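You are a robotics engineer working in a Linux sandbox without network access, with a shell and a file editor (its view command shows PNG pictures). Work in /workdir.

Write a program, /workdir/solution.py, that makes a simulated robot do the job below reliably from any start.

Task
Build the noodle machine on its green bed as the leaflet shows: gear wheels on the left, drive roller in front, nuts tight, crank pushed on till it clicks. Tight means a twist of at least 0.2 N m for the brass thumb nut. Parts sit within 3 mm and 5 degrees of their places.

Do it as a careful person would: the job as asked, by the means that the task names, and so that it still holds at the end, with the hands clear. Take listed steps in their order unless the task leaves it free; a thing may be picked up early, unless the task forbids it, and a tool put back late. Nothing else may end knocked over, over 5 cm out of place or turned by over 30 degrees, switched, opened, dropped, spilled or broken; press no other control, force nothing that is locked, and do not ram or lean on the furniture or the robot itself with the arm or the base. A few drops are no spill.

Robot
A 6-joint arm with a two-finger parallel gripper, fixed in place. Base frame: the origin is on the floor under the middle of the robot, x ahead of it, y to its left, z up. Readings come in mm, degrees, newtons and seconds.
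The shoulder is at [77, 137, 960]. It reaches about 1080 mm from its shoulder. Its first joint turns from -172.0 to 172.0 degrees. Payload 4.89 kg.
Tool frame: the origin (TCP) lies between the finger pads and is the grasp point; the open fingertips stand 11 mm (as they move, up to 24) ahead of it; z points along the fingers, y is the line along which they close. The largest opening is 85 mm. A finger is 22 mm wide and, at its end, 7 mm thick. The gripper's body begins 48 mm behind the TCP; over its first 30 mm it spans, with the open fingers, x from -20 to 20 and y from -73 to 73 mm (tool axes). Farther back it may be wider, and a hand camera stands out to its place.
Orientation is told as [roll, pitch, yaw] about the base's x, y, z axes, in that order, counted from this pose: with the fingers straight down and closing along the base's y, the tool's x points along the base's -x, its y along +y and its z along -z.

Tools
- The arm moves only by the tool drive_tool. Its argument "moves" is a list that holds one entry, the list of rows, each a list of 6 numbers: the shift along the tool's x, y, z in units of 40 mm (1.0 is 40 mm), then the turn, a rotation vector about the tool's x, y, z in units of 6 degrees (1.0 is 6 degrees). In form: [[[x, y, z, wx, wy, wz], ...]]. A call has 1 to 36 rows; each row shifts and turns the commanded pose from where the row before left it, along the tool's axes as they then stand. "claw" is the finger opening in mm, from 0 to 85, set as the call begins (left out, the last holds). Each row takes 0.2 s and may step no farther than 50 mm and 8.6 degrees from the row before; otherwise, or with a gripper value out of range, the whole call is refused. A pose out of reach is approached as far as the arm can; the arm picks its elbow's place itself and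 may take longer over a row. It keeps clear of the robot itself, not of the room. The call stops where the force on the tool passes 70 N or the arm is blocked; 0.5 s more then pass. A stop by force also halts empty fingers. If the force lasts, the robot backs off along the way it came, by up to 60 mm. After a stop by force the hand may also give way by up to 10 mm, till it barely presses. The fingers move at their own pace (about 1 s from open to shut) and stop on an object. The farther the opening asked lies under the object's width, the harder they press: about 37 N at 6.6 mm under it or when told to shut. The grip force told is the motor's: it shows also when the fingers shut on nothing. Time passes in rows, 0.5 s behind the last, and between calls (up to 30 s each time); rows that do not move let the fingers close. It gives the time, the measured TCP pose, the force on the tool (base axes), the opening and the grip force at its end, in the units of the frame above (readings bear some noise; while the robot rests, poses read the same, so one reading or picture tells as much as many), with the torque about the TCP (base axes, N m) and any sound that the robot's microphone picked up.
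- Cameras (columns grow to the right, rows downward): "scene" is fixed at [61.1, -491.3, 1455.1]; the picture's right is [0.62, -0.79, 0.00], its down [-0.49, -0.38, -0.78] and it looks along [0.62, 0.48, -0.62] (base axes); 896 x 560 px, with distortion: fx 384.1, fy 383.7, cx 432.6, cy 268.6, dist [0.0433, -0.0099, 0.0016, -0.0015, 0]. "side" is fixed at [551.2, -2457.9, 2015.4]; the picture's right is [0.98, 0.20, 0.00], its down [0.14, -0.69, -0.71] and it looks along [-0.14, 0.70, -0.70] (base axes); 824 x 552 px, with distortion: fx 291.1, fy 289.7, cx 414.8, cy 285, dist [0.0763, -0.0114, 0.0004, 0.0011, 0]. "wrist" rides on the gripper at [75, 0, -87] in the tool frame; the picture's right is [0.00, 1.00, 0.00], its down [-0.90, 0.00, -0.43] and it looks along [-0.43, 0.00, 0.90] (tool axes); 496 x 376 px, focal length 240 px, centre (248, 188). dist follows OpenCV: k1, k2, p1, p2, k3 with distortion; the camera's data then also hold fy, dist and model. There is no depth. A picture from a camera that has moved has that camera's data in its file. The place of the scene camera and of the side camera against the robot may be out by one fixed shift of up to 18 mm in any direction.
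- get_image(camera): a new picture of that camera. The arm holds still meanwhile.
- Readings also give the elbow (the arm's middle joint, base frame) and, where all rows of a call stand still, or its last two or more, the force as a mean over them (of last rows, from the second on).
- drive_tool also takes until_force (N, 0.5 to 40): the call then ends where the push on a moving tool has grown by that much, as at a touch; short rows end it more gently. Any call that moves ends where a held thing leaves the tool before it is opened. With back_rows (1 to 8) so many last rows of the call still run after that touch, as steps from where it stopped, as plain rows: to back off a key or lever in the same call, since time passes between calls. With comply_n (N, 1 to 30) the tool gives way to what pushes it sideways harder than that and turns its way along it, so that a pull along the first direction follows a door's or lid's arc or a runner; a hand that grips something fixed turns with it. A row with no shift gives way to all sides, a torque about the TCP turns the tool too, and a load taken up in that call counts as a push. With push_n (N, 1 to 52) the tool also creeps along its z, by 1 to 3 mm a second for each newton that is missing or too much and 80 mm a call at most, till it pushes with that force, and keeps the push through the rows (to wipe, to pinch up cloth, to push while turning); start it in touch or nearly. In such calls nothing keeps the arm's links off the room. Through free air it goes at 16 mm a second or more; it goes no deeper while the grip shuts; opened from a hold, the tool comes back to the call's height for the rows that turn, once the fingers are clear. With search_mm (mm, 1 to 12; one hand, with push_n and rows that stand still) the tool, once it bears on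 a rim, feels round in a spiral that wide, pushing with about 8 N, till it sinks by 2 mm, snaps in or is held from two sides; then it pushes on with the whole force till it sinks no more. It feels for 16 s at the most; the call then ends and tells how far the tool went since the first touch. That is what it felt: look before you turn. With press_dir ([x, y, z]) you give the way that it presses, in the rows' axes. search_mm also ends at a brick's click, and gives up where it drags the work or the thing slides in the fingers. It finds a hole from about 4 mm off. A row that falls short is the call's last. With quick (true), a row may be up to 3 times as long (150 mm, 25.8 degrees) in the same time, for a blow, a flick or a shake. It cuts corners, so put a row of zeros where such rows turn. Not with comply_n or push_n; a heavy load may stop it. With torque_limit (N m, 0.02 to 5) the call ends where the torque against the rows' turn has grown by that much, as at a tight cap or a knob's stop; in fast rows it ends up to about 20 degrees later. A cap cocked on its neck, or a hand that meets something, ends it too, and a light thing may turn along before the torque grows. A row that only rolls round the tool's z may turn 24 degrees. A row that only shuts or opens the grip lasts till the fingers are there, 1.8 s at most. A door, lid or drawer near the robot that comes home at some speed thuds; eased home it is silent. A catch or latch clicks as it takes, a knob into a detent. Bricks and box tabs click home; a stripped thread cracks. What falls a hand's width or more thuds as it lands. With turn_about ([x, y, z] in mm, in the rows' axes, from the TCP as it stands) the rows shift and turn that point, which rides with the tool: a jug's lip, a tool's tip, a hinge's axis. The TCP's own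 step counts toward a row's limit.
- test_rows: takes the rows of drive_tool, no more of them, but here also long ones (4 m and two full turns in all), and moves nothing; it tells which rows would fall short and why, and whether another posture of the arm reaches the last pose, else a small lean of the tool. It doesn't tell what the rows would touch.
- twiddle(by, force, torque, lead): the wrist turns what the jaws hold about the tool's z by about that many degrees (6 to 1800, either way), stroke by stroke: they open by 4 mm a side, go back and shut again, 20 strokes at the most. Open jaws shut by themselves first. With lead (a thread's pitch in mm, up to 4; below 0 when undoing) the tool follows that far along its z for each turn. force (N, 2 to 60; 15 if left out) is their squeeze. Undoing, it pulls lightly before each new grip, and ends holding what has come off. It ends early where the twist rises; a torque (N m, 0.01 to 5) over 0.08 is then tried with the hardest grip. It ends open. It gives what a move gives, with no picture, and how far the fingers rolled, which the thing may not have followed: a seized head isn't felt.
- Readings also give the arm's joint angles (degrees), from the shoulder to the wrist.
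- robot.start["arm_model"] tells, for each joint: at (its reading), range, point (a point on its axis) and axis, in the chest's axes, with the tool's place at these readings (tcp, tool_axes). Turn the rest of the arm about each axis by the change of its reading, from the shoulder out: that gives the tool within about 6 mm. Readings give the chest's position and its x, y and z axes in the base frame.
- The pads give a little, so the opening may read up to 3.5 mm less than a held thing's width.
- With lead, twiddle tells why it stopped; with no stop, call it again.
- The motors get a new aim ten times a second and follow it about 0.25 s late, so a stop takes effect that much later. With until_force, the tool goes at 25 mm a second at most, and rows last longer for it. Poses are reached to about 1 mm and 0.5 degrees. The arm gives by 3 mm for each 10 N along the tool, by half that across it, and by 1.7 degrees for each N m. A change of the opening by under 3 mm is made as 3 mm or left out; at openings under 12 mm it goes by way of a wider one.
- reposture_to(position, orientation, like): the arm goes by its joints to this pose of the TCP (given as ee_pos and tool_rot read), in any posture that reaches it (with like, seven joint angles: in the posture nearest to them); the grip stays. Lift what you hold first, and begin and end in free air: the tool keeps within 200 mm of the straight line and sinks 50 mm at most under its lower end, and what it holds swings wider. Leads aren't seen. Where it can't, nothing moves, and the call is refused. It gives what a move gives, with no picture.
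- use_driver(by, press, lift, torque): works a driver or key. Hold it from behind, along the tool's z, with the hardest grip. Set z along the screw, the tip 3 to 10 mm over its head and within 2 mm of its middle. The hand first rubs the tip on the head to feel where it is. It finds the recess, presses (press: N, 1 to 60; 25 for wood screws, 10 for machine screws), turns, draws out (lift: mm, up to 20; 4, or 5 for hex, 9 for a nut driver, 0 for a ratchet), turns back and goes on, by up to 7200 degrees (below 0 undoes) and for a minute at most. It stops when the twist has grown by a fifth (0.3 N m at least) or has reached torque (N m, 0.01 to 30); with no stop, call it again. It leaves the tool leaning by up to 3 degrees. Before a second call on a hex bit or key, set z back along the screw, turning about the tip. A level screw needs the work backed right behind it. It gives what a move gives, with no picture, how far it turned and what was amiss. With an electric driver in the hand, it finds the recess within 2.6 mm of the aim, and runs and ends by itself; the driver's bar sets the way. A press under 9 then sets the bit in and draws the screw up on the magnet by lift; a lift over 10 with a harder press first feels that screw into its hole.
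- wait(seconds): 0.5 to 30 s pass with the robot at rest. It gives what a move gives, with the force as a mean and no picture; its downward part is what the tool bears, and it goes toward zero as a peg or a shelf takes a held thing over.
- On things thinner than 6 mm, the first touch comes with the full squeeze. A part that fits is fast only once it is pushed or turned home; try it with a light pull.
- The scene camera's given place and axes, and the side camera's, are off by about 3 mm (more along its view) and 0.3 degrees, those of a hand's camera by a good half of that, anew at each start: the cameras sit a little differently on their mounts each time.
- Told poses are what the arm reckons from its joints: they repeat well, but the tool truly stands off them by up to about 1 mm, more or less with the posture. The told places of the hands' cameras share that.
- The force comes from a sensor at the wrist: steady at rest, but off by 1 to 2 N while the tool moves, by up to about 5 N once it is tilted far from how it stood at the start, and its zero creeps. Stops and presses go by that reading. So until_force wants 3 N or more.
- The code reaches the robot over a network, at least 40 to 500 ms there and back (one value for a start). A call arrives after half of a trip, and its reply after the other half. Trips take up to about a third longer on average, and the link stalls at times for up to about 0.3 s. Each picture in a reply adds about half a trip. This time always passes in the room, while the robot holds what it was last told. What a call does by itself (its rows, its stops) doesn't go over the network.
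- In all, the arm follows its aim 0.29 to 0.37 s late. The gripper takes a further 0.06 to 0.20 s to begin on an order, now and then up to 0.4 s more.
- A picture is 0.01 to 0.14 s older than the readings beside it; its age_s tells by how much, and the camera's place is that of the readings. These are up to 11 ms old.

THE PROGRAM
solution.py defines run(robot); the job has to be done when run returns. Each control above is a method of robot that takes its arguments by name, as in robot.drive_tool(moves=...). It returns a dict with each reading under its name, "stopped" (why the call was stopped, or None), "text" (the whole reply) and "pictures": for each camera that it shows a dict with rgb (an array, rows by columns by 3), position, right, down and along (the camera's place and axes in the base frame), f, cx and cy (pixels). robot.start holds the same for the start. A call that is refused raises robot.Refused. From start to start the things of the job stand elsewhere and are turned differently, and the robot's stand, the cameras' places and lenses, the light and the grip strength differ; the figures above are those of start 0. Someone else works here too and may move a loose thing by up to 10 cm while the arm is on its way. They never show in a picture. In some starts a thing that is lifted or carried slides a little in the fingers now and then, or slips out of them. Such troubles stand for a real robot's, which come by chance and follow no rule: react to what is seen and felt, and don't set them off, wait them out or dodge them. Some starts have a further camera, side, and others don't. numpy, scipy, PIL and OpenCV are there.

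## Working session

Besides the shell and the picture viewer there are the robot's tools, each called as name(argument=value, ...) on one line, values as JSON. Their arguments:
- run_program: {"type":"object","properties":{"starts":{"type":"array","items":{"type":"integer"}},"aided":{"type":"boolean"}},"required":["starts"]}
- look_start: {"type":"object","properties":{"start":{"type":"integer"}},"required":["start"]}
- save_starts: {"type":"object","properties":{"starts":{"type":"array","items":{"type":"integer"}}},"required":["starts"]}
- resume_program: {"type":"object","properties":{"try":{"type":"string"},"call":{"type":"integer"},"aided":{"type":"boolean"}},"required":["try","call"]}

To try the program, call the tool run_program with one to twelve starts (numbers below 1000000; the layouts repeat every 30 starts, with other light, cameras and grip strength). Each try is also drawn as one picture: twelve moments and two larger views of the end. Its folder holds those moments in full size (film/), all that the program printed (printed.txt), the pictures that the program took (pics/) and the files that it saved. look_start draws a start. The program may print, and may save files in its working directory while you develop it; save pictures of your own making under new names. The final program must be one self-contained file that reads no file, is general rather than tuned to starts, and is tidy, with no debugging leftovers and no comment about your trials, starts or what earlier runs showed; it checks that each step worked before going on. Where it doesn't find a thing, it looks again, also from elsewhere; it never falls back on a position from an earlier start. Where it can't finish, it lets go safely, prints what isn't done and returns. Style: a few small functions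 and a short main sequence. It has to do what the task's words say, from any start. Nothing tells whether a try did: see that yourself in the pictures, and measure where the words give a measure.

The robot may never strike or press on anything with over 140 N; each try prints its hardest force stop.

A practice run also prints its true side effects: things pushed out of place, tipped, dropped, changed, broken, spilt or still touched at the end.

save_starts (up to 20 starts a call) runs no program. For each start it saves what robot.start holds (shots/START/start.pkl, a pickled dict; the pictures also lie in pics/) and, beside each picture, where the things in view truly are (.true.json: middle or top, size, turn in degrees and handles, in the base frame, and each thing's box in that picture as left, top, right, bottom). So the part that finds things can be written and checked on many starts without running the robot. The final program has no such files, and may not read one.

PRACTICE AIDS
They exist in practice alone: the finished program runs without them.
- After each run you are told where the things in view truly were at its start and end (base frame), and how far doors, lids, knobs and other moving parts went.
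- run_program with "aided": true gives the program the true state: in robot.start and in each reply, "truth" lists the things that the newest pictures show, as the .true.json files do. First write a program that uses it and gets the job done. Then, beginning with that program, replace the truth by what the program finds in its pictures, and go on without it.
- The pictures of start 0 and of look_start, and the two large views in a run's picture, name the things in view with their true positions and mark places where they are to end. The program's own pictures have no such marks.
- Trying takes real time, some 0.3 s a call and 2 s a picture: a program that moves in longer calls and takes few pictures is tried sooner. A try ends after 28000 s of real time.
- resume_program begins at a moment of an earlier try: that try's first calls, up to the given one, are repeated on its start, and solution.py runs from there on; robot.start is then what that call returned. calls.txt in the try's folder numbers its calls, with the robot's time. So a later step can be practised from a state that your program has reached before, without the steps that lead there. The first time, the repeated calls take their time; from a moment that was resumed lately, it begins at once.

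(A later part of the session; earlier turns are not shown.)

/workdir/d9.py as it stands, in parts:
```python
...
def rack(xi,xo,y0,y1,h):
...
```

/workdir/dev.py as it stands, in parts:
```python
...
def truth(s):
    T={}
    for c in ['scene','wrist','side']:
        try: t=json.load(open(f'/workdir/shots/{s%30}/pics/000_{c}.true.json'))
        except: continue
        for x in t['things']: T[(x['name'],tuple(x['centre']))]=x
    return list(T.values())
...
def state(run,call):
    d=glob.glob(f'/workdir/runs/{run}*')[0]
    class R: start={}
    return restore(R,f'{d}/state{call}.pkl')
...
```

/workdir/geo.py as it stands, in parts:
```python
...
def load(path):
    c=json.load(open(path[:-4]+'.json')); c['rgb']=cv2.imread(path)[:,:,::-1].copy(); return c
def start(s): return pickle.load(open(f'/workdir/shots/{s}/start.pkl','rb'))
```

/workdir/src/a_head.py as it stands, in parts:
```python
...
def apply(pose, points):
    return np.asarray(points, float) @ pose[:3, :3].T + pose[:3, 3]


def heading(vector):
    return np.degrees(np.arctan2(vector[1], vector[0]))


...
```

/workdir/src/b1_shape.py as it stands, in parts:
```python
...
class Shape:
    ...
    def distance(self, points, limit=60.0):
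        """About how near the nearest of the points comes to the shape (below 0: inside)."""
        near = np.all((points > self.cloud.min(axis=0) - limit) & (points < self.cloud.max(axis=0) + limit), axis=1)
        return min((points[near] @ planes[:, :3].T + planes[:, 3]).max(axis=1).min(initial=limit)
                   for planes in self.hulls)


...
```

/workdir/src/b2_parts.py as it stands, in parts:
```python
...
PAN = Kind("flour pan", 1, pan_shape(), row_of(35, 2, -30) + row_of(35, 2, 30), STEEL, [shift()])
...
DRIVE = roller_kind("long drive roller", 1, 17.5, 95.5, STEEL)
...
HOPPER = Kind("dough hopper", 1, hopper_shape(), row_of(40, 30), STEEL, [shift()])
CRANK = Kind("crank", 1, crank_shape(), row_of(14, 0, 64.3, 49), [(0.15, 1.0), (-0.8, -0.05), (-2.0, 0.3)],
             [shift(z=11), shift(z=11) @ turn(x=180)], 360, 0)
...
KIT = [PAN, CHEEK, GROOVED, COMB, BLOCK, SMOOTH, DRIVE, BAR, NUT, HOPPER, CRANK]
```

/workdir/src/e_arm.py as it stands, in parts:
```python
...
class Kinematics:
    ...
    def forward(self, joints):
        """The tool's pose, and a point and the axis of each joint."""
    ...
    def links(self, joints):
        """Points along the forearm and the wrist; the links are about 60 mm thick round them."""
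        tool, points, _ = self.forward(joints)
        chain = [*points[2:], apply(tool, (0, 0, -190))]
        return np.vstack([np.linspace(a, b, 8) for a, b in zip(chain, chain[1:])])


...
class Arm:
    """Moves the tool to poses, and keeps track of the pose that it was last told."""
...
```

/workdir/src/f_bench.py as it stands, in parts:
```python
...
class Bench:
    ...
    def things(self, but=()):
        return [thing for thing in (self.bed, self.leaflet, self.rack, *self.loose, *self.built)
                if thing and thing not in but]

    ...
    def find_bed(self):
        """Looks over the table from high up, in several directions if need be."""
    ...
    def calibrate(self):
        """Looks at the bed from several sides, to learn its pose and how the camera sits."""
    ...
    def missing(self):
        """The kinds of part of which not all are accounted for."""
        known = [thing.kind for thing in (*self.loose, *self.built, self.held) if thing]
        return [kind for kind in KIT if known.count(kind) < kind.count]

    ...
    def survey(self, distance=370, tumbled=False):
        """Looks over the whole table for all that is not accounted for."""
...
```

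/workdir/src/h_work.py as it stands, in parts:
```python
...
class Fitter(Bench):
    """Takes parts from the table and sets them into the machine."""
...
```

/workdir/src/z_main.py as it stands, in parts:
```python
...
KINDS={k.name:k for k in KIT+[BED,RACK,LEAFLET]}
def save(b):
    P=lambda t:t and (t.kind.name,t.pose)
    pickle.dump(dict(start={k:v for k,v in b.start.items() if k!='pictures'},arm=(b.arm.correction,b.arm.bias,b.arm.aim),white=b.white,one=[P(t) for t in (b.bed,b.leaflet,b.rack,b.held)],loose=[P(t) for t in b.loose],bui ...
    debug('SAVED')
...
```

```bash
cd /workdir && cat ed.py m.py st.sh dev.py build.sh; ls runs | tail -20; ls; ./st.sh 023
```

```text
import re
def edit(p,*pairs):
    p='/workdir/src/'+[f for f in __import__('os').listdir('/workdir/src') if f.startswith(p)][0]; s=open(p).read()
    for a,b in zip(pairs[::2],pairs[1::2]):
        assert s.count(a)==1,(s.count(a),a)
        s=s.replace(a,b)
    open(p,'w').write(s)
def func(p,name,new):
    """replace a def (any indent) by new text"""
    p='/workdir/src/'+[f for f in __import__('os').listdir('/workdir/src') if f.startswith(p)][0]; L=open(p).read().split('\n')
    i=[k for k,l in enumerate(L) if re.match(rf'\s*(def|class) {name}[(:]',l)]; assert len(i)==1,(name,i); i=i[0]
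    ind=len(L[i])-len(L[i].lstrip()); j=i+1
    while j<len(L) and (not L[j].strip() or len(L[j])-len(L[j].lstrip())>ind): j+=1
    while not L[j-1].strip(): j-=1
    if new.strip(): L[i:j]=new.strip('\n').split('\n')
    else: del L[i:j+(1 if ind else 2)]
    open(p,'w').write('\n'.join(L))
import sys,glob,cv2,numpy as np
# m.py run cols scale patterns...
run,cols,scale=sys.argv[1],int(sys.argv[2]),float(sys.argv[3]); t=[]
for p in sys.argv[4:]:
    crop=None
    if '@' in p: p,c=p.split('@'); crop=list(map(int,c.split(',')))
    for f in sorted(glob.glob(f'/workdir/runs/{run}*/{p}')):
        i=cv2.imread(f)
        if 'wrist' in f: i=cv2.resize((255*(i[::-1,::-1]/255.)**0.75).astype(np.uint8),None,fx=2,fy=2,interpolation=cv2.INTER_CUBIC)
        if crop: i=i[crop[1]:crop[3],crop[0]:crop[2]]
        i=cv2.resize(i,None,fx=scale,fy=scale,interpolation=cv2.INTER_AREA if scale<1 else cv2.INTER_CUBIC)
        cv2.putText(i,f.split('/')[-1],(5,18),0,0.55,(0,255,255),1); t.append(i)
H=max(i.shape[0] for i in t);W=max(i.shape[1] for i in t)
t=[np.pad(i,((0,H-i.shape[0]),(0,W-i.shape[1]),(0,0))) for i in t]
while len(t)%cols: t.append(t[0]*0)
cv2.imwrite('/workdir/v/a.png',np.vstack([np.hstack(t[k:k+cols]) for k in range(0,len(t),cols)]))
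#!/bin/bash
# summary of runs
for d in /workdir/runs/$1_*; do echo "## $(basename $d) jobs=$(grep -c ===== $d/log.txt) $(tail -1 $d/log.txt | cut -c1-140)"; grep -a 'TROUBLE\|searched\|pushed\|NOTE' $d/log.txt | cut -c1-170; done
import glob,os,pickle,json,sys,time
for _f in sorted(glob.glob('/workdir/src/*.py')): exec(compile(open(_f).read(),_f,'exec'))
from geo import load
from rect import pad
def draw(view,items,scale=3,margin=15,full=False,rad=14):
    im=cv2.resize((255*(view.rgb[:,:,::-1].clip(0,255)/255)**0.75).astype(np.uint8),None,fx=scale,fy=scale,interpolation=cv2.INTER_CUBIC)
    allp=[]
    for shape,pose in items:
        p,px,n=view.outline(shape,pose); o,c=view.find_edges(px,n,1.5); allp.append(px)
        for q,oo,cc in zip(px,o,c):
            cv2.circle(im,tuple(int(v) for v in ((q+0.5)*scale*16-8)),rad,(0,255,0) if cc>0.4 and abs(oo)<0.8 else (0,0,255),-1,cv2.LINE_AA,4)
    if not full and sum(map(len,allp)):
        a=np.vstack(allp); lo=np.maximum(a.min(0)-margin,0)*scale; hi=(a.max(0)+margin)*scale
        im=im[int(lo[1]):int(hi[1]),int(lo[0]):int(hi[0])]
    return np.ascontiguousarray(im[::-1,::-1])
def truth(s):
    T={}
    for c in ['scene','wrist','side']:
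        try: t=json.load(open(f'/workdir/shots/{s%30}/pics/000_{c}.true.json'))
        except: continue
        for x in t['things']: T[(x['name'],tuple(x['centre']))]=x
    return list(T.values())
np.set_printoptions(suppress=True,precision=2,linewidth=160)

def pics(run):
    d=glob.glob(f'/workdir/runs/{run}*')[0]
    calls=[l for l in open(d+'/replies.txt')]; fs=sorted(glob.glob(d+'/pics/*wrist.png')); fs=[f for f in fs if '/000_' not in f]
    out={}; w=85; k=0; n=sum('get_image' in l for l in calls); fs=fs[-n:]
    for l in calls:
        if 'width: ' in l: w=float(l.split('width: ')[1].split()[0])
        if 'get_image' in l: out[int(l[1:l.index(']')])]=(fs[k],w); k+=1
    return d,out
def state(run,call):
    d=glob.glob(f'/workdir/runs/{run}*')[0]
    class R: start={}
    return restore(R,f'{d}/state{call}.pkl')
def view_at(run,call,b):
    f,w=pics(run)[1][call]; v=View(load(f),b.arm.correction); v.things=[(jaws_shape(round(w)),v.tool)]; return v
#!/bin/bash
cd /workdir; cat src/*.py > solution.py; python3 -c "import solution"
010_start0
011_start0
012_start0
012_start1
013_start0
014_start0
015_start0
016_start0
017_start0
018_start0
019_start0
020_start0
021_start0
022_start0
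023_start1
023_start2
023_start3
023_start4
023_start5
023_start6
__pycache__
build.sh
d1.py
d10.py
d11.py
d12.py
d13.py
d2.py
d3.py
d4.py
d5.py
d6.py
d7.py
d8.py
d9.py
dev.py
dimfit.py
ed.py
exp.py
geo.py
m.py
mosaic.py
mv.py
o2.txt
pics
rect.py
runs
shots
solution.py
src
st.sh
start0
v
## 023_start1 jobs=13 <run_path>.Trouble: the right top bar could not be fitted
[212] searched -1.22 [ 0.73  0.45  1.22 -0.05 -0.13  0.31] stopped in row 6: it sank and bears again, or is held from two sides; the commanded pose is now the measured on
[224] TROUBLE right top bar the fingers did not close on the top bar [359.19 336.47 811.98] 30.4
[232] TROUBLE right top bar the fingers did not close on the top bar [359.43 346.89 811.96] 30.7
[240] TROUBLE right top bar the fingers did not close on the top bar [359.37 336.95 811.7 ] 30.4
[248] TROUBLE right top bar the fingers did not close on the top bar [359.65 336.56 811.93] 30.0
[256] TROUBLE right top bar the fingers did not close on the top bar [359.04 337.02 811.74] 30.4
[264] TROUBLE right top bar the fingers did not close on the top bar [359.08 336.63 811.85] 30.0
## 023_start2 jobs=19 [388] ALL DONE
[172] searched 2.23 [ 0.96 -0.18 -2.22  0.02 -0.23 -0.07] stopped in row 6: it sank and bears again, or is held from two sides; the commanded pose is now the measured one
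## 023_start3 jobs=18 <run_path>.Trouble: put down
[177] searched 1.83 [ 0.43  0.21 -1.83  0.24  1.49  0.1 ] stopped in row 6: it sank and bears again, or is held from two sides; the commanded pose is now the measured one
[197] searched 1.79 [-0.04 -0.21 -1.87 -0.16  3.89 -0.13] stopped in row 6: it sank and bears again, or is held from two sides; the commanded pose is now the measured one
[390] TROUBLE dough hopper the dough hopper is not in the fingers [1104.52 -163.7   797.11] 2.8
## 023_start4 jobs=15 <run_path>.Trouble: put down
[91] searched -1.69 [ 0.05 -0.1   1.69  0.16 -4.97  0.17] stopped in row 6: it sank and bears again, or is held from two sides; the commanded pose is now the measured one
[159] searched 8.09 [-0.7   0.79 -8.09  0.39  0.13  0.1 ] stopped in row 6: it sank and bears again, or is held from two sides; the commanded pose is now the measured one
[299] TROUBLE front right thumb nut the front right thumb nut does not screw down [418.06 154.46 928.21] 38.7
[305] TROUBLE front right thumb nut a part has slipped out of the fingers [417.96 154.23 904.45] 0.0
[325] searched 10.36 [ -1.58  -2.18 -10.38  -0.33  -0.3   -0.27] None
[338] searched 11.29 [ -1.71  -0.44 -11.32  -0.09   0.25  -0.31] None
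[351] searched 12.61 [ -2.36   1.84 -12.64  -0.12   0.22   1.19] None
[355] TROUBLE front right thumb nut the brass thumb nut does not go in [423.3  155.94 904.99] 25.6
## 023_start5 jobs=19 [381] ALL DONE
[55] searched 29.54 [ -0.11  -0.56 -29.54  -0.32   1.05  -0.  ] None
[74] searched 0.93 [ 0.66 -0.16 -0.93  0.35 -0.08  0.39] stopped in row 6: it sank and bears again, or is held from two sides; the commanded pose is now the measured one
## 023_start6 jobs=19 [387] ALL DONE
[39] searched 4.4 [ 0.39  2.88 -4.44  0.73 -0.3  -0.21] stopped in row 6: it sank and bears again, or is held from two sides; the commanded pose is now the measured one
[177] searched 1.82 [ 0.48 -0.17 -1.76  0.4   0.8   0.1 ] stopped in row 6: it sank and bears again, or is held from two sides; the commanded pose is now the measured one
```

View /workdir/start0/pics/000_scene.png

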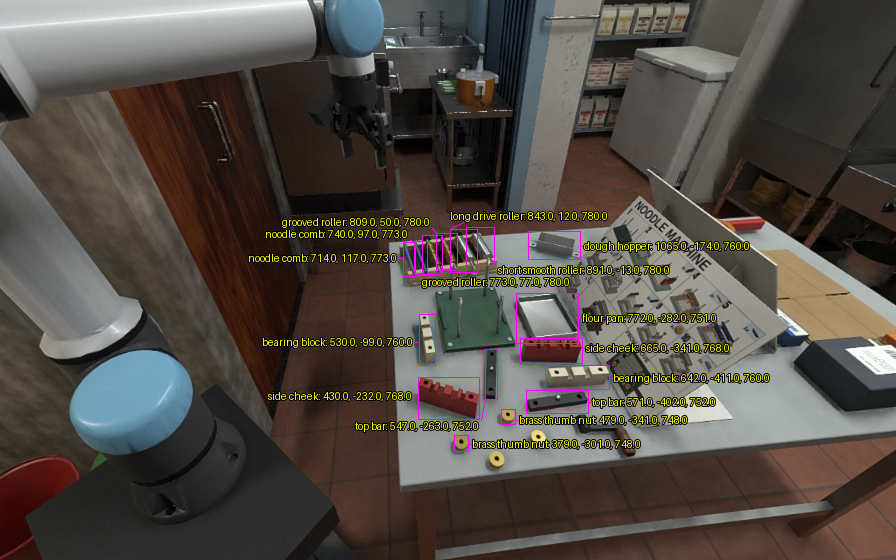

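```bash
cd /workdir && sed -n '/===== left top bar/,/^\[232\]/p' runs/023_start1/log.txt | cut -c1-200; grep -a '^\[22[0-4]\]' runs/023_start1/replies.txt | cut -c1-420
```

```text
[198] ===== left top bar
[198] choose 2.24 0.0 [-0.   0.  26.7] [ 0.  0. -1.]
[200]   see top bar 0.76 [-0.22  0.13 -0.    0.12]
[200]   see brass thumb nut 0.84 [-0.23  0.39  0.01 -0.  ]
[200]   see brass thumb nut 0.86 [-0.37 -0.57  0.01 -0.  ]
[200] choose 2.24 0.0 [-0.   0.  26.7] [ 0.  0. -1.]
[203] gripped 20.1 [ 0.48 -0.24  0.17] [-0.45  0.74 -0.13 -0.1  -0.1  -0.05]
[205] hold 0.69 [ 1.13  0.04 -0.19  0.21  0.03  0.06] 20.1 [ 0.36 -0.33 -0.85]
[207] hold 0.79 [-0.08  0.02  0.19 -0.18 -0.16  0.08] 20.1 [ 0.09 -0.47 -1.22]
[207] machine 0.69 [-0.06 -0.27  0.08 -0.    0.   -0.02]
[208] fall 8.5 [-0.47  0.16 -0.28 -0.05  0.07  0.41]
[209] touched 6 22.78 5.68 [ 0.5 -0.2 -0.2]
[210] touched 9 5.68 5.68 [ 0.3 -0.2  0. ]
[211] touched 12 5.68 5.58 [ 0.3 -0.2 -0.1]
[212] searched -1.22 [ 0.73  0.45  1.22 -0.05 -0.13  0.31] stopped in row 6: it sank and bears again, or is held from two sides; the commanded pose is now the measured one
[216] machine 0.65 [-0.21  0.1   0.15 -0.    0.    0.02]
[216] inspect left top bar 0.83 0.17 [-0.26  0.35  0.26 -0.03 -0.22 -0.32]
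[216] SAVED
[216] ===== right top bar
[216] choose -1.93 0.0 [-0.   0.  26.7] [ 0.  0. -1.]
[218]   see top bar 0.77 [-0.02  0.15  0.01  0.04]
[218] choose -1.79 0.0 [-0.   0.  26.7] [ 0.  0. -1.]
[220] touched 6 34.91 5.71 [-0.5 -0.6  1.5]
[221] touched 9 5.71 5.71 [-0.5 -0.5  0.5]
[222] touched 12 5.71 5.51 [-0.7 -0.8  0.6]
[222] gripped 30.4 [-0.7 -0.8  0.6] [ 0.46  0.1  -5.51  0.4   0.1   0.18]
[224] TROUBLE right top bar the fingers did not close on the top bar [359.19 336.47 811.98] 30.4
[224] choose -1.79 0.0 [-0.   0.  26.7] [ 0.  0. -1.]
[226]   see top bar 0.75 [-0.09 -0.22  0.02 -0.01]
[226] choose -2.14 1.0 [10.   0.  26.7] [ 0.  0. -1.]
[228] touched 6 35.26 5.36 [-0.9 -0.6  1.3]
[229] touched 9 5.36 5.36 [-1.1 -0.6  0.3]
[230] touched 12 5.36 5.16 [-1.1 -0.8  0.6]
[230] gripped 30.4 [-1.1 -0.8  0.6] [ 0.18 -0.53 -5.16  1.    0.2   0.27]
[232] TROUBLE right top bar the fingers did not close on the top bar [359.43 346.89 811.96] 30.7
[220] drive_tool {'until_force': 6} 9 t: 523.6 | ee_pos: [359.3, 337.1, 771.9] | tool_rot: [0.0, 0.1, 96.6] | wrist_force: [-0.5, -0.6, 1.5] | torque: [0.08, 0.08, 0.0] | width: 30.4 | gripper_force: 0.0 | joint angles: [31.2, 20.0, 0.0, 131.8, 151.7, 90.1, -65.5] | elbow: [181.1, 81.0, 1359.2] | joints allow a turn about the tool's z of: [240.0, -110.0] | chest position: [0.1, -0.2, 959.9] | chest axes: [[1.0, 0.0, 
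[221] drive_tool {'until_force': 9} 4 t: 524.9 | ee_pos: [359.2, 337.1, 771.9] | tool_rot: [-0.1, 0.1, 96.6] | wrist_force: [-0.5, -0.5, 0.5] | torque: [0.08, 0.03, 0.0] | width: 30.4 | gripper_force: 0.1 | joint angles: [31.2, 20.0, 0.0, 131.8, 151.8, 90.2, -65.4] | elbow: [181.1, 81.0, 1359.2] | joints allow a turn about the tool's z of: [240.0, -110.0] | chest position: [0.1, -0.2, 959.9] | chest axes: [[1.0, 0.0,
[222] drive_tool {'until_force': 12} 4 t: 526.3 | ee_pos: [359.2, 337.0, 771.7] | tool_rot: [-0.4, 0.1, 96.6] | wrist_force: [-0.7, -0.8, 0.6] | torque: [0.11, 0.05, 0.0] | width: 30.4 | gripper_force: 0.2 | joint angles: [31.3, 20.0, 0.0, 132.0, 152.4, 90.3, -65.3] | elbow: [181.1, 81.0, 1359.2] | joints allow a turn about the tool's z of: [240.0, -110.0] | chest position: [0.1, -0.2, 959.9] | chest axes: [[1.0, 0.0
[223] drive_tool {'claw': 30} 1 t: 527.4 | ee_pos: [359.2, 337.0, 771.8] | tool_rot: [-0.4, 0.1, 96.6] | wrist_force: [-0.4, -0.9, 0.2] | mean force: [-0.69, -1.01, 0.04] | torque: [0.08, 0.11, -0.01] | width: 30.0 | gripper_force: 0.1 | joint angles: [31.3, 20.0, 0.0, 132.0, 152.3, 90.3, -65.3] | elbow: [181.1, 81.0, 1359.2] | joints allow a turn about the tool's z of: [240.0, -110.0] | chest position: [0.1, -0.2, 9
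[224] drive_tool {} 6 t: 529.5 | ee_pos: [359.0, 337.0, 811.8] | tool_rot: [-0.4, 0.1, 96.6] | wrist_force: [0.5, -0.2, -0.8] | mean force: [0.31, -0.3, -0.75] | torque: [0.03, 0.09, 0.0] | width: 30.4 | gripper_force: 0.1 | joint angles: [31.3, 13.9, 0.0, 130.7, 144.9, 90.3, -65.3] | elbow: [142.9, 59.3, 1373.0] | joints allow a turn about the tool's z of: [240.0, -110.0] | chest position: [0.1, -0.2, 959.9] | chest
```

```bash
cd /workdir && sed -n '/===== dough/,$p' runs/023_start3/log.txt | cut -c1-200 | head -30; grep -a '^\[38[3-9]\]\|^\[390' runs/023_start3/replies.txt | cut -c1-520
```

```text
[382] ===== dough hopper
[382] choose -4.4 5.33 [52.3  18.38 41.43] [-0.   -0.77 -0.64]
[384]   see dough hopper 0.8 [ 0.45  0.63 -0.03  0.34]
[384] choose -4.47 5.33 [52.3  18.38 41.43] [-0.   -0.77 -0.64]
[386] touched 6 40.71 32.83 [-0.6  2.7  0.7]
[388] gripped 2.8 [-0.9  3.4  3.6] [-5.68 -5.63 -3.77  0.1  -0.5   0.25]
[390] hold 0.28 [ 1.48  0.02 -2.13 -0.38 -0.45 -0.05] 2.8 [-1.13  2.49 -0.58]
[390] TROUBLE dough hopper the dough hopper is not in the fingers [1104.52 -163.7   797.11] 2.8
Traceback (most recent call last):
  File "solution.py", line 1369, in complete
    self.set_in(job)
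    ~~~~~~~~~~~^^^^^
  File "solution.py", line 1299, in set_in
    self.pick(thing, grip)
    ~~~~~~~~~^^^^^^^^^^^^^
  File "solution.py", line 1217, in pick
    self.check_hold(arm.look())
    ~~~~~~~~~~~~~~~^^^^^^^^^^^^
  File "solution.py", line 1188, in check_hold
    raise Trouble(f"the {self.held.kind.name} is not in the fingers")
<run_path>.Trouble: the dough hopper is not in the fingers

During handling of the above exception, another exception occurred:

Traceback (most recent call last):
  File "solution.py", line 1431, in run
    exec(open('/workdir/exp.py').read(),dict(globals(),robot=robot,fresh=fresh))
    ~~~~^^^^^^^^^^^^^^^^^^^^^^^^^^^^^^^^^^^^^^^^^^^^^^^^^^^^^^^^^^^^^^^^^^^^^^^^
  File "<string>", line 4, in <module>
  File "solution.py", line 1381, in complete
[383] drive_tool {'claw': 85} 20 t: 1555.9 | ee_pos: [1029.1, -128.0, 852.8] | tool_rot: [0.1, -49.8, -24.4] | wrist_force: [-0.8, 2.5, 0.4] | mean force: [-0.39, 2.29, 0.69] | torque: [-0.17, -0.06, -0.28] | width: 85.1 | gripper_force: 0.0 | joint angles: [-13.3, 66.0, 0.0, 54.6, 169.9, 98.4, 7.2] | elbow: [440.2, -82.9, 1133.2] | joints allow a turn about the tool's z of: [160.0, -180.0] | chest position: [-0.2, 0.0, 959.9] | chest axes: [[1.0, 0.0, 0.0], [0.0, 1.0, 0.0], [0.0, 0.0, 1.0]]
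[384] get_image {'camera': 'wrist'} 0 taken
[385] drive_tool {'claw': 16} 7 t: 1559.9 | ee_pos: [1082.2, -152.6, 813.3] | tool_rot: [0.1, -50.6, -24.5] | wrist_force: [-0.8, 2.5, 0.6] | mean force: [-0.69, 2.58, 0.5] | torque: [-0.17, -0.06, -0.28] | width: 15.6 | gripper_force: 0.0 | joint angles: [-14.0, 79.6, 0.0, 32.5, 162.3, 98.0, 6.7] | elbow: [467.0, -95.0, 1037.1] | joints allow a turn about the tool's z of: [160.0, -180.0] | the forearm leant on something, up to 29 N | chest position: [-0.7, -0.1, 959.9] | chest axes: [[1.0, 0.0, 0.0005], [0.0, 1.0,
[386] drive_tool {'until_force': 6} 11 t: 1561.3 | ee_pos: [1084.5, -157.0, 806.3] | tool_rot: [0.1, -50.5, -24.7] | wrist_force: [-0.6, 2.7, 0.7] | torque: [-0.17, -0.05, -0.31] | width: 15.6 | gripper_force: 0.1 | joint angles: [-14.3, 80.7, 0.0, 30.9, 161.7, 98.0, 6.7] | elbow: [467.9, -96.8, 1027.8] | joints allow a turn about the tool's z of: [160.0, -180.0] | the forearm leant on something, up to 48 N | chest position: [-0.2, -0.2, 959.9] | chest axes: [[1.0, 0.0001, 0.0], [-0.0001, 1.0, 0.0002], [0.0, -0.000
[387] drive_tool {'until_force': 9} 11 t: 1564.5 | ee_pos: [1104.2, -167.9, 790.1] | tool_rot: [0.1, -50.7, -24.9] | wrist_force: [-0.9, 2.5, 1.0] | mean force: [-0.92, 2.56, 0.95] | torque: [-0.15, -0.04, -0.26] | width: 15.6 | gripper_force: 0.0 | joint angles: [-14.6, 89.7, 0.0, 14.4, 154.3, 97.9, 6.6] | elbow: [472.9, -100.0, 961.9] | joints allow a turn about the tool's z of: [160.0, -180.0] | the forearm leant on something, up to 57 N | chest position: [-0.7, -0.2, 959.9] | chest axes: [[1.0, 0.0, 0.0008], [0
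[388] drive_tool {'claw': 0} 1 t: 1566.2 | ee_pos: [1104.1, -168.4, 788.5] | tool_rot: [0.2, -50.5, -24.7] | wrist_force: [0.5, 1.5, 4.8] | mean force: [-0.9, 3.4, 3.6] | torque: [-0.24, -0.21, -0.24] | width: 2.8 | gripper_force: 25.6 | joint angles: [-14.7, 89.4, 0.0, 15.1, 154.7, 97.5, 6.4] | elbow: [472.9, -101.1, 963.9] | joints allow a turn about the tool's z of: [160.0, -180.0] | the forearm leant on something, up to 27 N | chest position: [-0.2, -0.3, 959.9] | chest axes: [[1.0, 0.0, 0.0003], [0.0, 1.0, 0.0
[389] drive_tool {} 5 t: 1568.2 | ee_pos: [1104.4, -164.6, 797.1] | tool_rot: [0.3, -50.1, -24.5] | wrist_force: [-1.3, 2.6, -0.4] | mean force: [-1.13, 2.49, -0.58] | torque: [-0.1, -0.09, -0.26] | width: 2.8 | gripper_force: 24.8 | joint angles: [-14.5, 88.2, 0.0, 16.1, 154.1, 97.4, 6.4] | elbow: [473.2, -99.9, 972.8] | joints allow a turn about the tool's z of: [160.0, -180.0] | the forearm leant on something, up to 22 N | chest position: [0.1, 0.0, 960.0] | chest axes: [[1.0, 0.0, 0.0], [0.0, 1.0, 0.0], [0.0, 0
[390] get_image {'camera': 'wrist'} 0 taken
```

```bash
cd /workdir && grep -a -c 'leant' runs/02*/replies.txt runs/01*/replies.txt; cat runs/023_start3/printed.txt | tail -5; ls runs/023_start3 runs/023_start3/film | head -40; cat > d14.py <<'E'
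from dev import *
b=state('023_start3',382); k=b.arm.kinematics
print(b.bed.pose, b.leaflet.pose[:3,3], b.rack.pose[:3,3])
print(b.start['arm_model'])
for j in ([-14.0,79.6,32.5,162.3,98,6.7],[-14.6,89.7,14.4,154.3,97.9,6.6],[-13.3,66,54.6,169.9,98.4,7.2]):
    t,p,a=k.forward(np.array(j)); print(p, t[:3,3]); L=k.links(np.array(j))
    print([ (th.kind.name,round(th.shape.distance(apply(inv(th.pose),L),200))) for th in b.things()])
E
python3 d14.py
```

```text
runs/020_start0/replies.txt:0
runs/021_start0/replies.txt:0
runs/022_start0/replies.txt:0
runs/023_start1/replies.txt:0
runs/023_start2/replies.txt:0
runs/023_start3/replies.txt:5
runs/023_start4/replies.txt:0
runs/023_start5/replies.txt:0
runs/023_start6/replies.txt:0
runs/010_start0/replies.txt:0
runs/011_start0/replies.txt:0
runs/012_start0/replies.txt:0
runs/012_start1/replies.txt:0
runs/013_start0/replies.txt:0
runs/014_start0/replies.txt:0
runs/015_start0/replies.txt:0
runs/016_start0/replies.txt:0
runs/017_start0/replies.txt:0
runs/018_start0/replies.txt:0
runs/019_start0/replies.txt:0
  File "solution.py", line 1346, in put_down
    raise Trouble("put down")
<run_path>.Trouble: put down

real 2092
runs/023_start3:
calls.txt
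film
film.png
log.txt
pics
printed.txt
replies.txt
s026_001.jpg
s031_002.jpg
s033_003.jpg
s033_004.jpg
s040_005.jpg
s040_006.jpg
s042_007.jpg
s042_008.jpg
s045_009.jpg
s050_010.jpg
s052_011.jpg
s052_012.jpg
s058_013.jpg
s058_014.jpg
s060_015.jpg
s060_016.jpg
s062_017.jpg
s067_018.jpg
s069_019.jpg
s069_020.jpg
s077_021.jpg
s077_022.jpg
s079_023.jpg
s079_024.jpg
s081_025.jpg
s086_026.jpg
s088_027.jpg
s088_028.jpg
s094_029.jpg
s094_030.jpg
s096_031.jpg
s101_032.jpg
[[  -0.71    0.71   -0.    661.59]
 [  -0.71   -0.71    0.   -137.49]
 [  -0.      0.      1.    753.76]
 [   0.      0.      0.      1.  ]] [ 800.79 -361.32  740.07] [877.6  -10.05 739.89]
{'at': [-39.73, -1.56, 0.0, 95.75, 94.24, 90.05, -39.79], 'range': [[-170.0, 170.0], [-95.0, 112.0], [0.0, 0.0], [2.0, 164.0], [-66.0, 273.0], [-170.0, 170.0], [-175.0, 175.0]], 'point': [[60.0, 0.0, 0.0], [148.2, 106.1, 0.0], [148.2, 106.1, 0.0], [55.6, 12.8, 424.8], [356.2, -237.1, 396.2], [437.4, -139.4, 396.2], [514.3, -203.5, 296.3]], 'axis': [[0.0, 0.0, 1.0], [0.6392, 0.7691, 0.0], [0.0, 0.0, 0.0], [0.6392, 0.7691, 0.0], [-0.6392, -0.7691, 0.0], [-0.7691, 0.6392, -0.0009], [0.0002, -0.0013, -1.0]], 'slides': [False, False, False, False, False, False, False], 'tcp': [514.4, -203.6, 154.3], 'tool_axes': [[-1.0, -0.001, -0.0002], [-0.001, 1.0, -0.0013], [0.0002, -0.0013, -1.0]]}
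[[  59.8     0.    959.9 ]
 [  93.19  133.87  959.9 ]
 [ 467.07  -94.3  1036.62]
 [ 819.45 -182.21  889.2 ]
 [ 850.18  -58.95  889.2 ]
 [ 982.73 -106.39  902.67]] [1082.86 -151.65  812.73]
[('green bed', 51), ('leaflet', 122), ('rack', 106), ('crank', 200), ('dough hopper', 119), ('flour pan', 117), ('side cheek', 80), ('side cheek', 110), ('grooved roller', 100), ('grooved roller', 111), ('noodle comb', 80), ('noodle comb', 113), ('bearing block', 56), ('bearing block', 83), ('short smooth roller', 70), ('long drive roller', 91), ('top bar', 46), ('top bar', 82), ('brass thumb nut', 42), ('brass thumb nut', 74), ('brass thumb nut', 73), ('brass thumb nut', 74)]
[[  59.8     0.    959.9 ]
 [  94.59  133.51  959.9 ]
 [ 472.82 -100.32  962.14]
 [ 840.68 -196.2   866.69]
 [ 872.71  -73.26  866.69]
 [1004.81 -121.93  880.15]] [1104.55 -168.    790.18]
[('green bed', 42), ('leaflet', 101), ('rack', 83), ('crank', 200), ('dough hopper', 96), ('flour pan', 95), ('side cheek', 71), ('side cheek', 86), ('grooved roller', 93), ('grooved roller', 101), ('noodle comb', 85), ('noodle comb', 99), ('bearing block', 45), ('bearing block', 59), ('short smooth roller', 49), ('long drive roller', 61), ('top bar', 31), ('top bar', 51), ('brass thumb nut', 34), ('brass thumb nut', 42), ('brass thumb nut', 59), ('brass thumb nut', 83)]
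[[  59.8     0.    959.9 ]
 [  91.56  134.27  959.9 ]
 [ 439.23  -82.47 1132.76]
 [ 767.56 -160.14  933.27]
 [ 796.79  -36.51  933.27]
 [ 929.87  -83.03  944.6 ]] [1028.82 -127.67  853.07]
[('green bed', 58), ('leaflet', 190), ('rack', 150), ('crank', 200), ('dough hopper', 165), ('flour pan', 153), ('side cheek', 124), ('side cheek', 124), ('grooved roller', 116), ('grooved roller', 121), ('noodle comb', 124), ('noodle comb', 125), ('bearing block', 85), ('bearing block', 113), ('short smooth roller', 74), ('long drive roller', 82), ('top bar', 68), ('top bar', 100), ('brass thumb nut', 54), ('brass thumb nut', 111), ('brass thumb nut', 85), ('brass thumb nut', 89)]
```

```bash
cd /workdir && for f in d9 d10 d11 d12 d13; do echo "#### $f"; cat $f.py; done; python3 -c "
from dev import *
for x in truth(3): print(x)
" | cut -c1-260
```

```text
#### d9
from dimfit import *
R={s:getrun(f'008_start{s}') for s in range(4)}
# rack offsets from truth
O=[]
for s in range(30):
    T=truth(s); r=sorted([t for t in T if 'roller' in t['name'] or 'comb' in t['name']],key=lambda t:t['centre'][0])
    if len(r)!=6: print(s,len(r)); continue
    yaw=r[2]['yaw']; P=apply(turn(z=-yaw+90),np.array([t['centre'] for t in r]))
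    P[:,0]+=np.array([0,0,5,5,-3.5,5]); P-=P.mean(0); sl=np.polyfit(P[:,1],P[:,0],1)[0]; P[:,0]-=sl*P[:,1]; O.append(P[:,:2].T.ravel())
O=np.array(O); print(O.mean(0),O.std(0))
ys=O.mean(0)[6:]
def add(s,sh,pose):
    s.points=np.r_[s.points,apply(pose,sh.points)]; s.tangents=np.r_[s.tangents,sh.tangents@pose[:3,:3].T]
    s.rods+=[(apply(pose,a),apply(pose,b),r) for a,b,r in sh.rods]
    for h in sh.hulls: s.hulls.append(h@inv(pose))
def rack(xi,xo,y0,y1,h):
    s=Shape()
    for k,y,z in zip([COMB,COMB,GROOVED,GROOVED,DRIVE,SMOOTH],ys,[37.3,37.3,40,40,40,40]): add(s,k.shape,shift(0,y,z))
    for i in (-1,1):
        s.box(sorted((i*xi,i*xo)),(y0,y1),(6,h),edges=False)
        for x in (xi,xo):
            for t in range(5): s.line((i*x,ys[t]+8,h),(i*x,ys[t+1]-8,h))
        for y in (y0,y1): s.line((i*xi,y,h),(i*xo,y,h)); s.line((i*xo,y,10),(i*xo,y,30))
    return s
G=[]
for s in R:
    r=[t for t in truth(s) if 'roller' in t['name'] or 'comb' in t['name']]
    c=np.mean([t['centre'] for t in r],0); yaw=[t['yaw'] for t in r if 'roller' in t['name']][0]-90
    p=at(*c[:2],740,yaw)@shift(2)
    G.append([p,[R[s][0][i] for i in (1,2,7,8)]])
out,_=dimfit(rack,dict(xi=60,xo=72,y0=ys[0]-13,y1=ys[-1]+20,h=42),['xi','xo','y0','y1','h'],G,np.zeros(6),psig=(2,2,.01,.01,.01,2),reaches=(4,3,2,2,1.5,1.5,1.5))
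cv2.imwrite('v/a.png',pad([draw(v,[(s,p)],2.5,rad=10) for v,s,p in out[::3][:6]],3))
for s,(p,_) in zip(R,G): print(inv(R[s][1])@p[:,3], heading((inv(R[s][1])@p)[:3,0]))
#### d10
from dimfit import *
def bed(a,b,e,top,pr,tr,bx,by,bz,rx,yi,yo,rh,px,py):
    s=Shape()
    def L(p,q,n):
        p,q=np.array(p,float),np.array(q,float); t=np.linspace(.05,.95,n)[:,None]
        s.points=np.r_[s.points,p+t*(q-p)]; s.tangents=np.r_[s.tangents,np.tile(unit(q-p),(n,1))]
    s.box(span(a),span(b),(-12,e),edges=False)
    for i in (-1,1):
        L((-a,i*b,e),(a,i*b,e),60); L((i*a,-b,e),(i*a,b,e),50)
        s.box(span(rx),sorted((i*yi,i*yo)),(-3,rh),edges=False)
        for y,z in ((yi,rh),(yo,rh),(yi,0)): L((-rx,i*y,z),(rx,i*y,z),25)
        for j in (-1,1): L((j*rx,i*yi,rh),(j*rx,i*yo,rh),3)
    for i,j in CORNERS:
        s.rod((i*px,j*py,0),(i*px,j*py,121.3),pr,rims=()); s.ring((i*px,j*py,top),EZ,tr); s.ring((i*bx,j*by,bz),EZ,5.25)
    return s
G=[]
for s in range(4):
    views,b,white=getrun(f'008_start{s}')
    for v in views: v.things=v.things[:1]
    b=b.copy(); b[2,3]=754
    G.append([b,[views[i] for i in (1,2,3,4)]])
D=dict(a=100,b=82,e=-2.5,top=123,pr=3.8,tr=3,bx=89,by=70,bz=3,rx=40,yi=72,yo=77,rh=6,px=66,py=46)
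out,_=dimfit(bed,D,list(D),G,np.zeros(6),psig=(1,1,.01,.01,.01,2),reaches=(3,2,2,1.5,1.5,1.5))
cv2.imwrite('v/a.png',pad([draw(v,[(s,p)],3,rad=10) for v,s,p in out[0:2]],2))
#### d11
from d7 import *
class A: pass
for run in sys.argv[1:]:
    s=int(run.split('start')[1]); views,bed,white=getrun(run); T=truth(s); t0=time.time()
    b=Bench(None); b.bed=Thing(BED,bed); b.white=white; it=iter(views[5:]); b.look_at=lambda *a:next(it)
    b.survey(); print('missing',[k.name for k in b.missing()],time.time()-t0)
    for t in b.loose:
        c=apply(t.pose,t.shape.middle); print(t.kind.name[:6],round(min([norm(c[:2]-x['centre'][:2]) for x in T if x['name']==t.kind.name],default=-1),1),end='; ')
    print()
#### d12
from dev import *
def pan(r=1.5,h=20.3,floor=True):
    shape = Shape()
    shape.box(span(52), span(67.6), (0, 2), edges=False)
    for side in (-1, 1):
        shape.box(span(0.5, side * 51.5), span(67), (0, 19), edges=False)
        shape.box(span(51), span(0.5, side * 67), (0, 19), edges=False)
        shape.rod((side*52.45,-60,h),(side*52.45,60,h),r,rims=()); shape.rod((-45,side*67.95,h),(45,side*67.95,h),r,rims=())
        if floor:
            x,y,z=48,63.6,3
            shape.line((side * x, 9 - y, z), (side * x, y - 9, z)); shape.line((9 - x, side * y, z), (x - 9, side * y, z))
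    return shape
ims=[]
for sh in (PAN.shape,pan(),pan(floor=False)):
  K=Kind('p',1,sh,PAN.spots,STEEL,[])
  for run,yaw,calls in (('012_start0',180,(31,33)),('012_start1',0,(31,33,41,49))):
    b=state(run,24); b.loose=[t for t in b.loose if t.kind is not PAN]
    g=Grip((0,-68,9),3,yaw)
    for c in calls:
        v=view_at(run,c,b); b.screened([v]); guess=v.tool@inv(g.tool)
        m,s=fit([v],[Thing(K,guess)],IN_HAND,(8,5,3,2,1.5),v.tool); print(c,round(s,2),between(np.eye(4),inv(v.tool)@m@v.tool))
        if c in(31,) : ims.append(draw(v,[(sh,m@guess)],1.8,rad=10,full=True))
  print()
cv2.imwrite('v/a.png',pad(ims[2:4],2))
#### d13
from dev import *
b=state('016_start0',250); v=view_at('016_start0',247,b); t=time.time(); b.check_machine(v); print(time.time()-t)
b=state('016_start0',265); v=view_at('016_start0',265,b); t=time.time(); b.check_machine(v); print(time.time()-t)
for j,(i,k) in enumerate(((1,-1),(1,1),(-1,-1))): b.built.append(Thing(NUT,b.bed.pose@shift(66*i,46*k,109)))
b.built.append(Thing(HOPPER,b.bed.pose@shift(0,0,109)))
crank=[t for t in b.loose if t.kind is CRANK][0]; print(inv(b.bed.pose)@crank.pose)
for y in (24,30):
 for lean in (0,15,30,-15):
  g=Grip((22,y,-4),8,90,lean)
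  print(y,lean,g.tool[:3,0],g.tool[:3,2],round(b.clearance(crank.pose@g.tool,18,[crank]),1),round(gap((jaws_shape(18),g.tool),(CRANK.shape,np.eye(4))),1),np.array([b.clearance(b.bed.pose@shift(78,-18.5,89)@turn(x=r)@g.tool,12) for r in (0,15,30,45,60)]))
{'name': 'flour pan', 'centre': [729.0, -310.0, 751.0], 'size': [108.0, 139.0, 22.0], 'yaw': -41.0, 'tilt': 0, 'foot_top_z': [740.0, 762.0], 'box': [378, 338, 412, 359]}
{'name': 'side cheek', 'centre': [581.0, -262.0, 768.0], 'size': [120.0, 20.0, 55.0], 'yaw': 108.0, 'tilt': 0, 'foot_top_z': [740.0, 795.0], 'box': [421, 329, 450, 350]}
{'name': 'bearing block', 'centre': [636.0, -10.0, 760.0], 'size': [120.0, 20.0, 40.0], 'yaw': 55.0, 'tilt': 0, 'foot_top_z': [740.0, 780.0], 'box': [462, 358, 471, 384]}
{'name': 'top bar', 'centre': [446.0, -250.0, 752.0], 'size': [120.0, 20.0, 25.0], 'yaw': -37.0, 'tilt': 0, 'foot_top_z': [740.0, 765.0], 'box': [450, 333, 478, 341]}
{'name': 'side cheek', 'centre': [472.0, -138.0, 768.0], 'size': [120.0, 20.0, 55.0], 'yaw': -130.0, 'tilt': 0, 'foot_top_z': [740.0, 795.0], 'box': [477, 332, 482, 359]}
{'name': 'bearing block', 'centre': [808.0, -219.0, 760.0], 'size': [120.0, 20.0, 40.0], 'yaw': 126.0, 'tilt': 0, 'foot_top_z': [740.0, 780.0], 'box': [373, 353, 407, 370]}
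{'name': 'top bar', 'centre': [541.0, -364.0, 752.0], 'size': [120.0, 20.0, 25.0], 'yaw': -18.0, 'tilt': 0, 'foot_top_z': [740.0, 765.0], 'box': [412, 330, 444, 338]}
{'name': 'noodle comb', 'centre': [793.0, 62.0, 773.0], 'size': [152.0, 6.0, 29.0], 'yaw': -131.0, 'tilt': 0, 'foot_top_z': [759.0, 788.0], 'box': [440, 374, 445, 398]}
{'name': 'noodle comb', 'centre': [818.0, 42.0, 773.0], 'size': [152.0, 6.0, 29.0], 'yaw': -131.0, 'tilt': 0, 'foot_top_z': [759.0, 788.0], 'box': [429, 373, 435, 398]}
{'name': 'grooved roller', 'centre': [850.0, 19.0, 780.0], 'size': [25.0, 25.0, 167.0], 'yaw': -41.0, 'tilt': 90, 'foot_top_z': [765.0, 795.0], 'box': [412, 373, 426, 402]}
{'name': 'grooved roller', 'centre': [884.0, -10.0, 780.0], 'size': [25.0, 25.0, 167.0], 'yaw': -41.0, 'tilt': 90, 'foot_top_z': [765.0, 795.0], 'box': [398, 373, 412, 402]}
{'name': 'long drive roller', 'centre': [917.0, -49.0, 780.0], 'size': [35.0, 35.0, 184.0], 'yaw': -41.0, 'tilt': 90, 'foot_top_z': [759.0, 800.0], 'box': [380, 370, 398, 402]}
{'name': 'short smooth roller', 'centre': [962.0, -77.0, 780.0], 'size': [35.0, 35.0, 167.0], 'yaw': -41.0, 'tilt': 90, 'foot_top_z': [759.0, 800.0], 'box': [364, 371, 382, 402]}
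{'name': 'dough hopper', 'centre': [1101.0, -219.0, 760.0], 'size': [154.0, 56.0, 40.0], 'yaw': 65.0, 'tilt': 0, 'foot_top_z': [740.0, 780.0], 'box': [305, 370, 324, 401]}
{'name': 'brass thumb nut', 'centre': [411.0, -289.0, 748.0], 'size': [26.0, 26.0, 16.0], 'yaw': -125.0, 'tilt': 0, 'foot_top_z': [740.0, 756.0], 'box': [463, 329, 470, 335]}
{'name': 'brass thumb nut', 'centre': [346.0, -232.0, 748.0], 'size': [26.0, 26.0, 16.0], 'yaw': -98.0, 'tilt': 0, 'foot_top_z': [740.0, 756.0], 'box': [486, 330, 493, 336]}
```

```bash
cd /workdir && python3 -c "
from dev import *
for x in truth(3)[16:]: print(x)
t=json.load(open('/workdir/shots/3/pics/000_scene.true.json')); print({k:v for k,v in t.items() if k!='things'})
for s in (1,2,3,4,5,6):
    d=glob.glob(f'runs/023_start{s}')[0]; c=min(int(f.split('state')[1][:-4]) for f in glob.glob(d+'/state*'))
    b=state(f'023_start{s}',c); print(s,c,(inv(b.bed.pose)@b.leaflet.pose)[:3,3],heading((inv(b.bed.pose)@b.leaflet.pose)[:3,0]), b.bed.pose[:3,3], heading(b.bed.pose[:3,0]))
    for k in (CRANK,HOPPER,DRIVE,PAN):
        p=[t for t in b.loose if t.kind is k][0].pose; x=[x for x in truth(s) if x['name']==k.name][0]; print('   ',k.name,apply(inv(p),x['centre']),heading(p[:3,0])-x['yaw'],p[2,2].round())
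    print([ (x['name'],x['centre'],x['yaw']) for x in truth(s) if x['name'] not in KINDS or x['name']=='green bed'])
" | cut -c1-400
```

```text
{'time_s': 0.0}
1 24 [ 60.2  256.95 -14.16] 0.23077788003821567 [465.35 319.53 753.85] -90.1102953252047Traceback (most recent call last):
  File "<string>", line 9, in <module>
    p=[t for t in b.loose if t.kind is k][0].pose; x=[x for x in truth(s) if x['name']==k.name][0]; print('   ',k.name,apply(inv(p),x['centre']),heading(p[:3,0])-x['yaw'],p[2,2].round())
                                                     ~~~~~~~~~~~~~~~~~~~~~~~~~~~~~~~~~~~~~~~~~~^^^
IndexError: list index out of range
```

```bash
cd /workdir && python3 -c "
from dev import *
import collections
for s in range(30):
    T=truth(s); c=collections.Counter(x['name'] for x in T); print(s,[(k.name,k.count-c[k.name]) for k in KIT if c[k.name]!=k.count],[n for n in c if n not in [k.name for k in KIT]], [x['centre'] for x in T if 'hopper' in x['name']])
" | cut -c1-300; cat d7.py | head -30; cat dimfit.py | head -30
```

```text
0 [('brass thumb nut', 2), ('crank', 1)] [] [[1065.0, -174.0, 760.0]]
1 [('brass thumb nut', 2), ('crank', 1)] [] [[792.0, 581.0, 760.0]]
2 [('brass thumb nut', 2), ('crank', 1)] [] [[1060.0, -105.0, 760.0]]
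3 [('brass thumb nut', 2), ('crank', 1)] [] [[1101.0, -219.0, 760.0]]
4 [('brass thumb nut', 2), ('crank', 1)] [] [[690.0, 463.0, 760.0]]
5 [('brass thumb nut', 2), ('crank', 1)] [] [[1027.0, -287.0, 760.0]]
6 [('brass thumb nut', 2), ('crank', 1)] [] [[1020.0, -130.0, 760.0]]
7 [('brass thumb nut', 2), ('crank', 1)] [] [[944.0, 6.0, 760.0]]
8 [('brass thumb nut', 2), ('crank', 1)] [] [[770.0, 477.0, 760.0]]
9 [('brass thumb nut', 2), ('crank', 1)] [] [[1064.0, -101.0, 760.0]]
10 [('brass thumb nut', 2), ('crank', 1)] [] [[896.0, -191.0, 760.0]]
11 [('brass thumb nut', 2), ('crank', 1)] [] [[815.0, 508.0, 760.0]]
12 [('brass thumb nut', 2), ('crank', 1)] [] [[1037.0, -161.0, 760.0]]
13 [('brass thumb nut', 2), ('crank', 1)] [] [[786.0, 543.0, 760.0]]
14 [('brass thumb nut', 2), ('crank', 1)] [] [[937.0, -100.0, 760.0]]
15 [('brass thumb nut', 2), ('crank', 1)] [] [[968.0, -329.0, 760.0]]
16 [('brass thumb nut', 2), ('crank', 1)] [] [[951.0, -185.0, 760.0]]
17 [('brass thumb nut', 2), ('crank', 1)] [] [[988.0, -148.0, 760.0]]
18 [('brass thumb nut', 2), ('crank', 1)] [] [[914.0, -209.0, 760.0]]
19 [('brass thumb nut', 2), ('crank', 1)] [] [[799.0, 443.0, 760.0]]
20 [('brass thumb nut', 2), ('crank', 1)] [] [[992.0, -45.0, 760.0]]
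21 [('brass thumb nut', 2), ('crank', 1)] [] [[922.0, -237.0, 760.0]]
22 [('brass thumb nut', 2), ('crank', 1)] [] [[999.0, -118.0, 760.0]]
23 [('brass thumb nut', 2), ('crank', 1)] [] [[767.0, 516.0, 760.0]]
24 [('brass thumb nut', 2), ('crank', 1)] [] [[972.0, -239.0, 760.0]]
25 [('brass thumb nut', 2), ('crank', 1)] [] [[1014.0, -117.0, 760.0]]
26 [('brass thumb nut', 2), ('crank', 1)] [] [[804.0, 545.0, 760.0]]
27 [('brass thumb nut', 2), ('crank', 1)] [] [[952.0, -225.0, 760.0]]
28 [('brass thumb nut', 2), ('crank', 1)] [] [[1088.0, -190.0, 760.0]]
29 [('brass thumb nut', 2), ('crank', 1)] [] [[904.0, -199.0, 760.0]]
from dev import *
SPOTS=[(230,-90),(0,-90),(-230,-90),(-260,110),(-260,290),(0,150),(230,130)]
def getrun(run):
    corr,bed,white=pickle.load(open(f'runs/{run}/cal.pkl','rb'))
    fs=sorted(glob.glob(f'runs/{run}/pics/*wrist.png'))[-12:]
    views=[View(load(f),corr) for f in fs]
    for v in views: v.things=[(jaws_shape(85),v.tool),(BED.shape,bed)]
    return views,bed,white
if __name__=='__main__':
  for run in sys.argv[1:]:
    s=int(run.split('start')[1]); views,bed,white=getrun(run); T=truth(s)
    t0=time.time(); G={k:[] for k in KIT+[LEAFLET]}
    for v,(x,y) in zip(views[5:],SPOTS):
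        plan=Plan(v,apply(bed,(x,y,0)),180)
        for k in G:
            for g in plan.sweep(k,shift(z=TABLE)@k.rests[0],white,k.count+1):
                if all(norm(between(g,o)/(1,1,1,1,1,2))>5 for o in G[k]): G[k].append(g)
    t1=time.time(); items=[]
    for k in G:
        F=sorted((fit(views[1:],k,g,white) for g in G[k]),key=lambda f:-f[1])
        tr=[np.array(t['centre']) for t in T if t['name']==k.name]
        print(f'{k.name:20}',len(F),' '.join(f"{q:.2f}({min([norm(p[:2,3]-c[:2]) for c in tr],default=-1):.0f})" for p,q in F[:9]))
        items+=[(k.shape,p) for p,q in F[:k.count]]
    print(t1-t0,time.time()-t1)
    cv2.imwrite(f'v/a{s}.png',pad([draw(views[i],items,1.7,full=True,rad=8) for i in (5,8,10,11)],2))
from d7 import *
def dimfit(build,dims,free,groups,cal,fitcal=False,psig=(5,5,1,.01,.01,3),reaches=(6,4,3,2,2,1.5,1.5,1.5)):
    """groups: list of [pose, [views]]"""
    dims=dict(dims); cal=np.array(cal,float); poses=[g[0] for g in groups]
    nf=len(free); N=nf+6+6*len(groups)
    sig=np.r_[[2]*nf,([3,3,3,.2,.2,.2] if fitcal else [1e-4]*6),np.tile(psig,len(groups))]
    x=np.zeros(N)
    def model(x):
        d=dict(dims)
        for i,k in enumerate(free): d[k]+=x[i]
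        sh=build(**d); out=[]
        for gi,(p,vs) in enumerate(groups):
            pose=p@nudge(x[nf+6+6*gi:nf+12+6*gi])
            for v in vs:
                out.append((v,sh,pose))
        return out,d
    def px(x):
        res=[]
        for v,sh,pose in model(x)[0]:
            eye=apply(inv(pose),v.pose[:3,3]); P,T=sh.edges(eye); res.append((v,sh,pose,eye,P,T,v.project(apply(pose,P))))
        return res
    for reach in reaches:
        base=px(x); ms=[];ns=[];O=[];C=[]
        for v,sh,pose,eye,P,T,u in base:
            m=~sh.hides(P,eye)&v.shows(apply(pose,P)); al=unit(v.project(apply(pose,P+.1*T))-u); n=al[:,::-1]*(-1,1)
            o,c=v.find_edges(u[m],n[m],reach); ms.append(m);ns.append(n[m]);O.append(o);C.append(c)
        O=np.concatenate(O);C=np.concatenate(C)
        J=np.zeros((len(O),N))
        for i in range(N):
            if sig[i]<1e-3: continue
```

```bash
cd /workdir && cp exp.py exp_full.py && cat > exp.py <<'E'
b=Fitter(Arm(robot)); b.start=robot.start
b.find_bed(); b.calibrate(); b.survey(); save(b); print([k.name for k in b.missing()], bool(b.leaflet))
E
./build.sh
```

```text
(no output)
```

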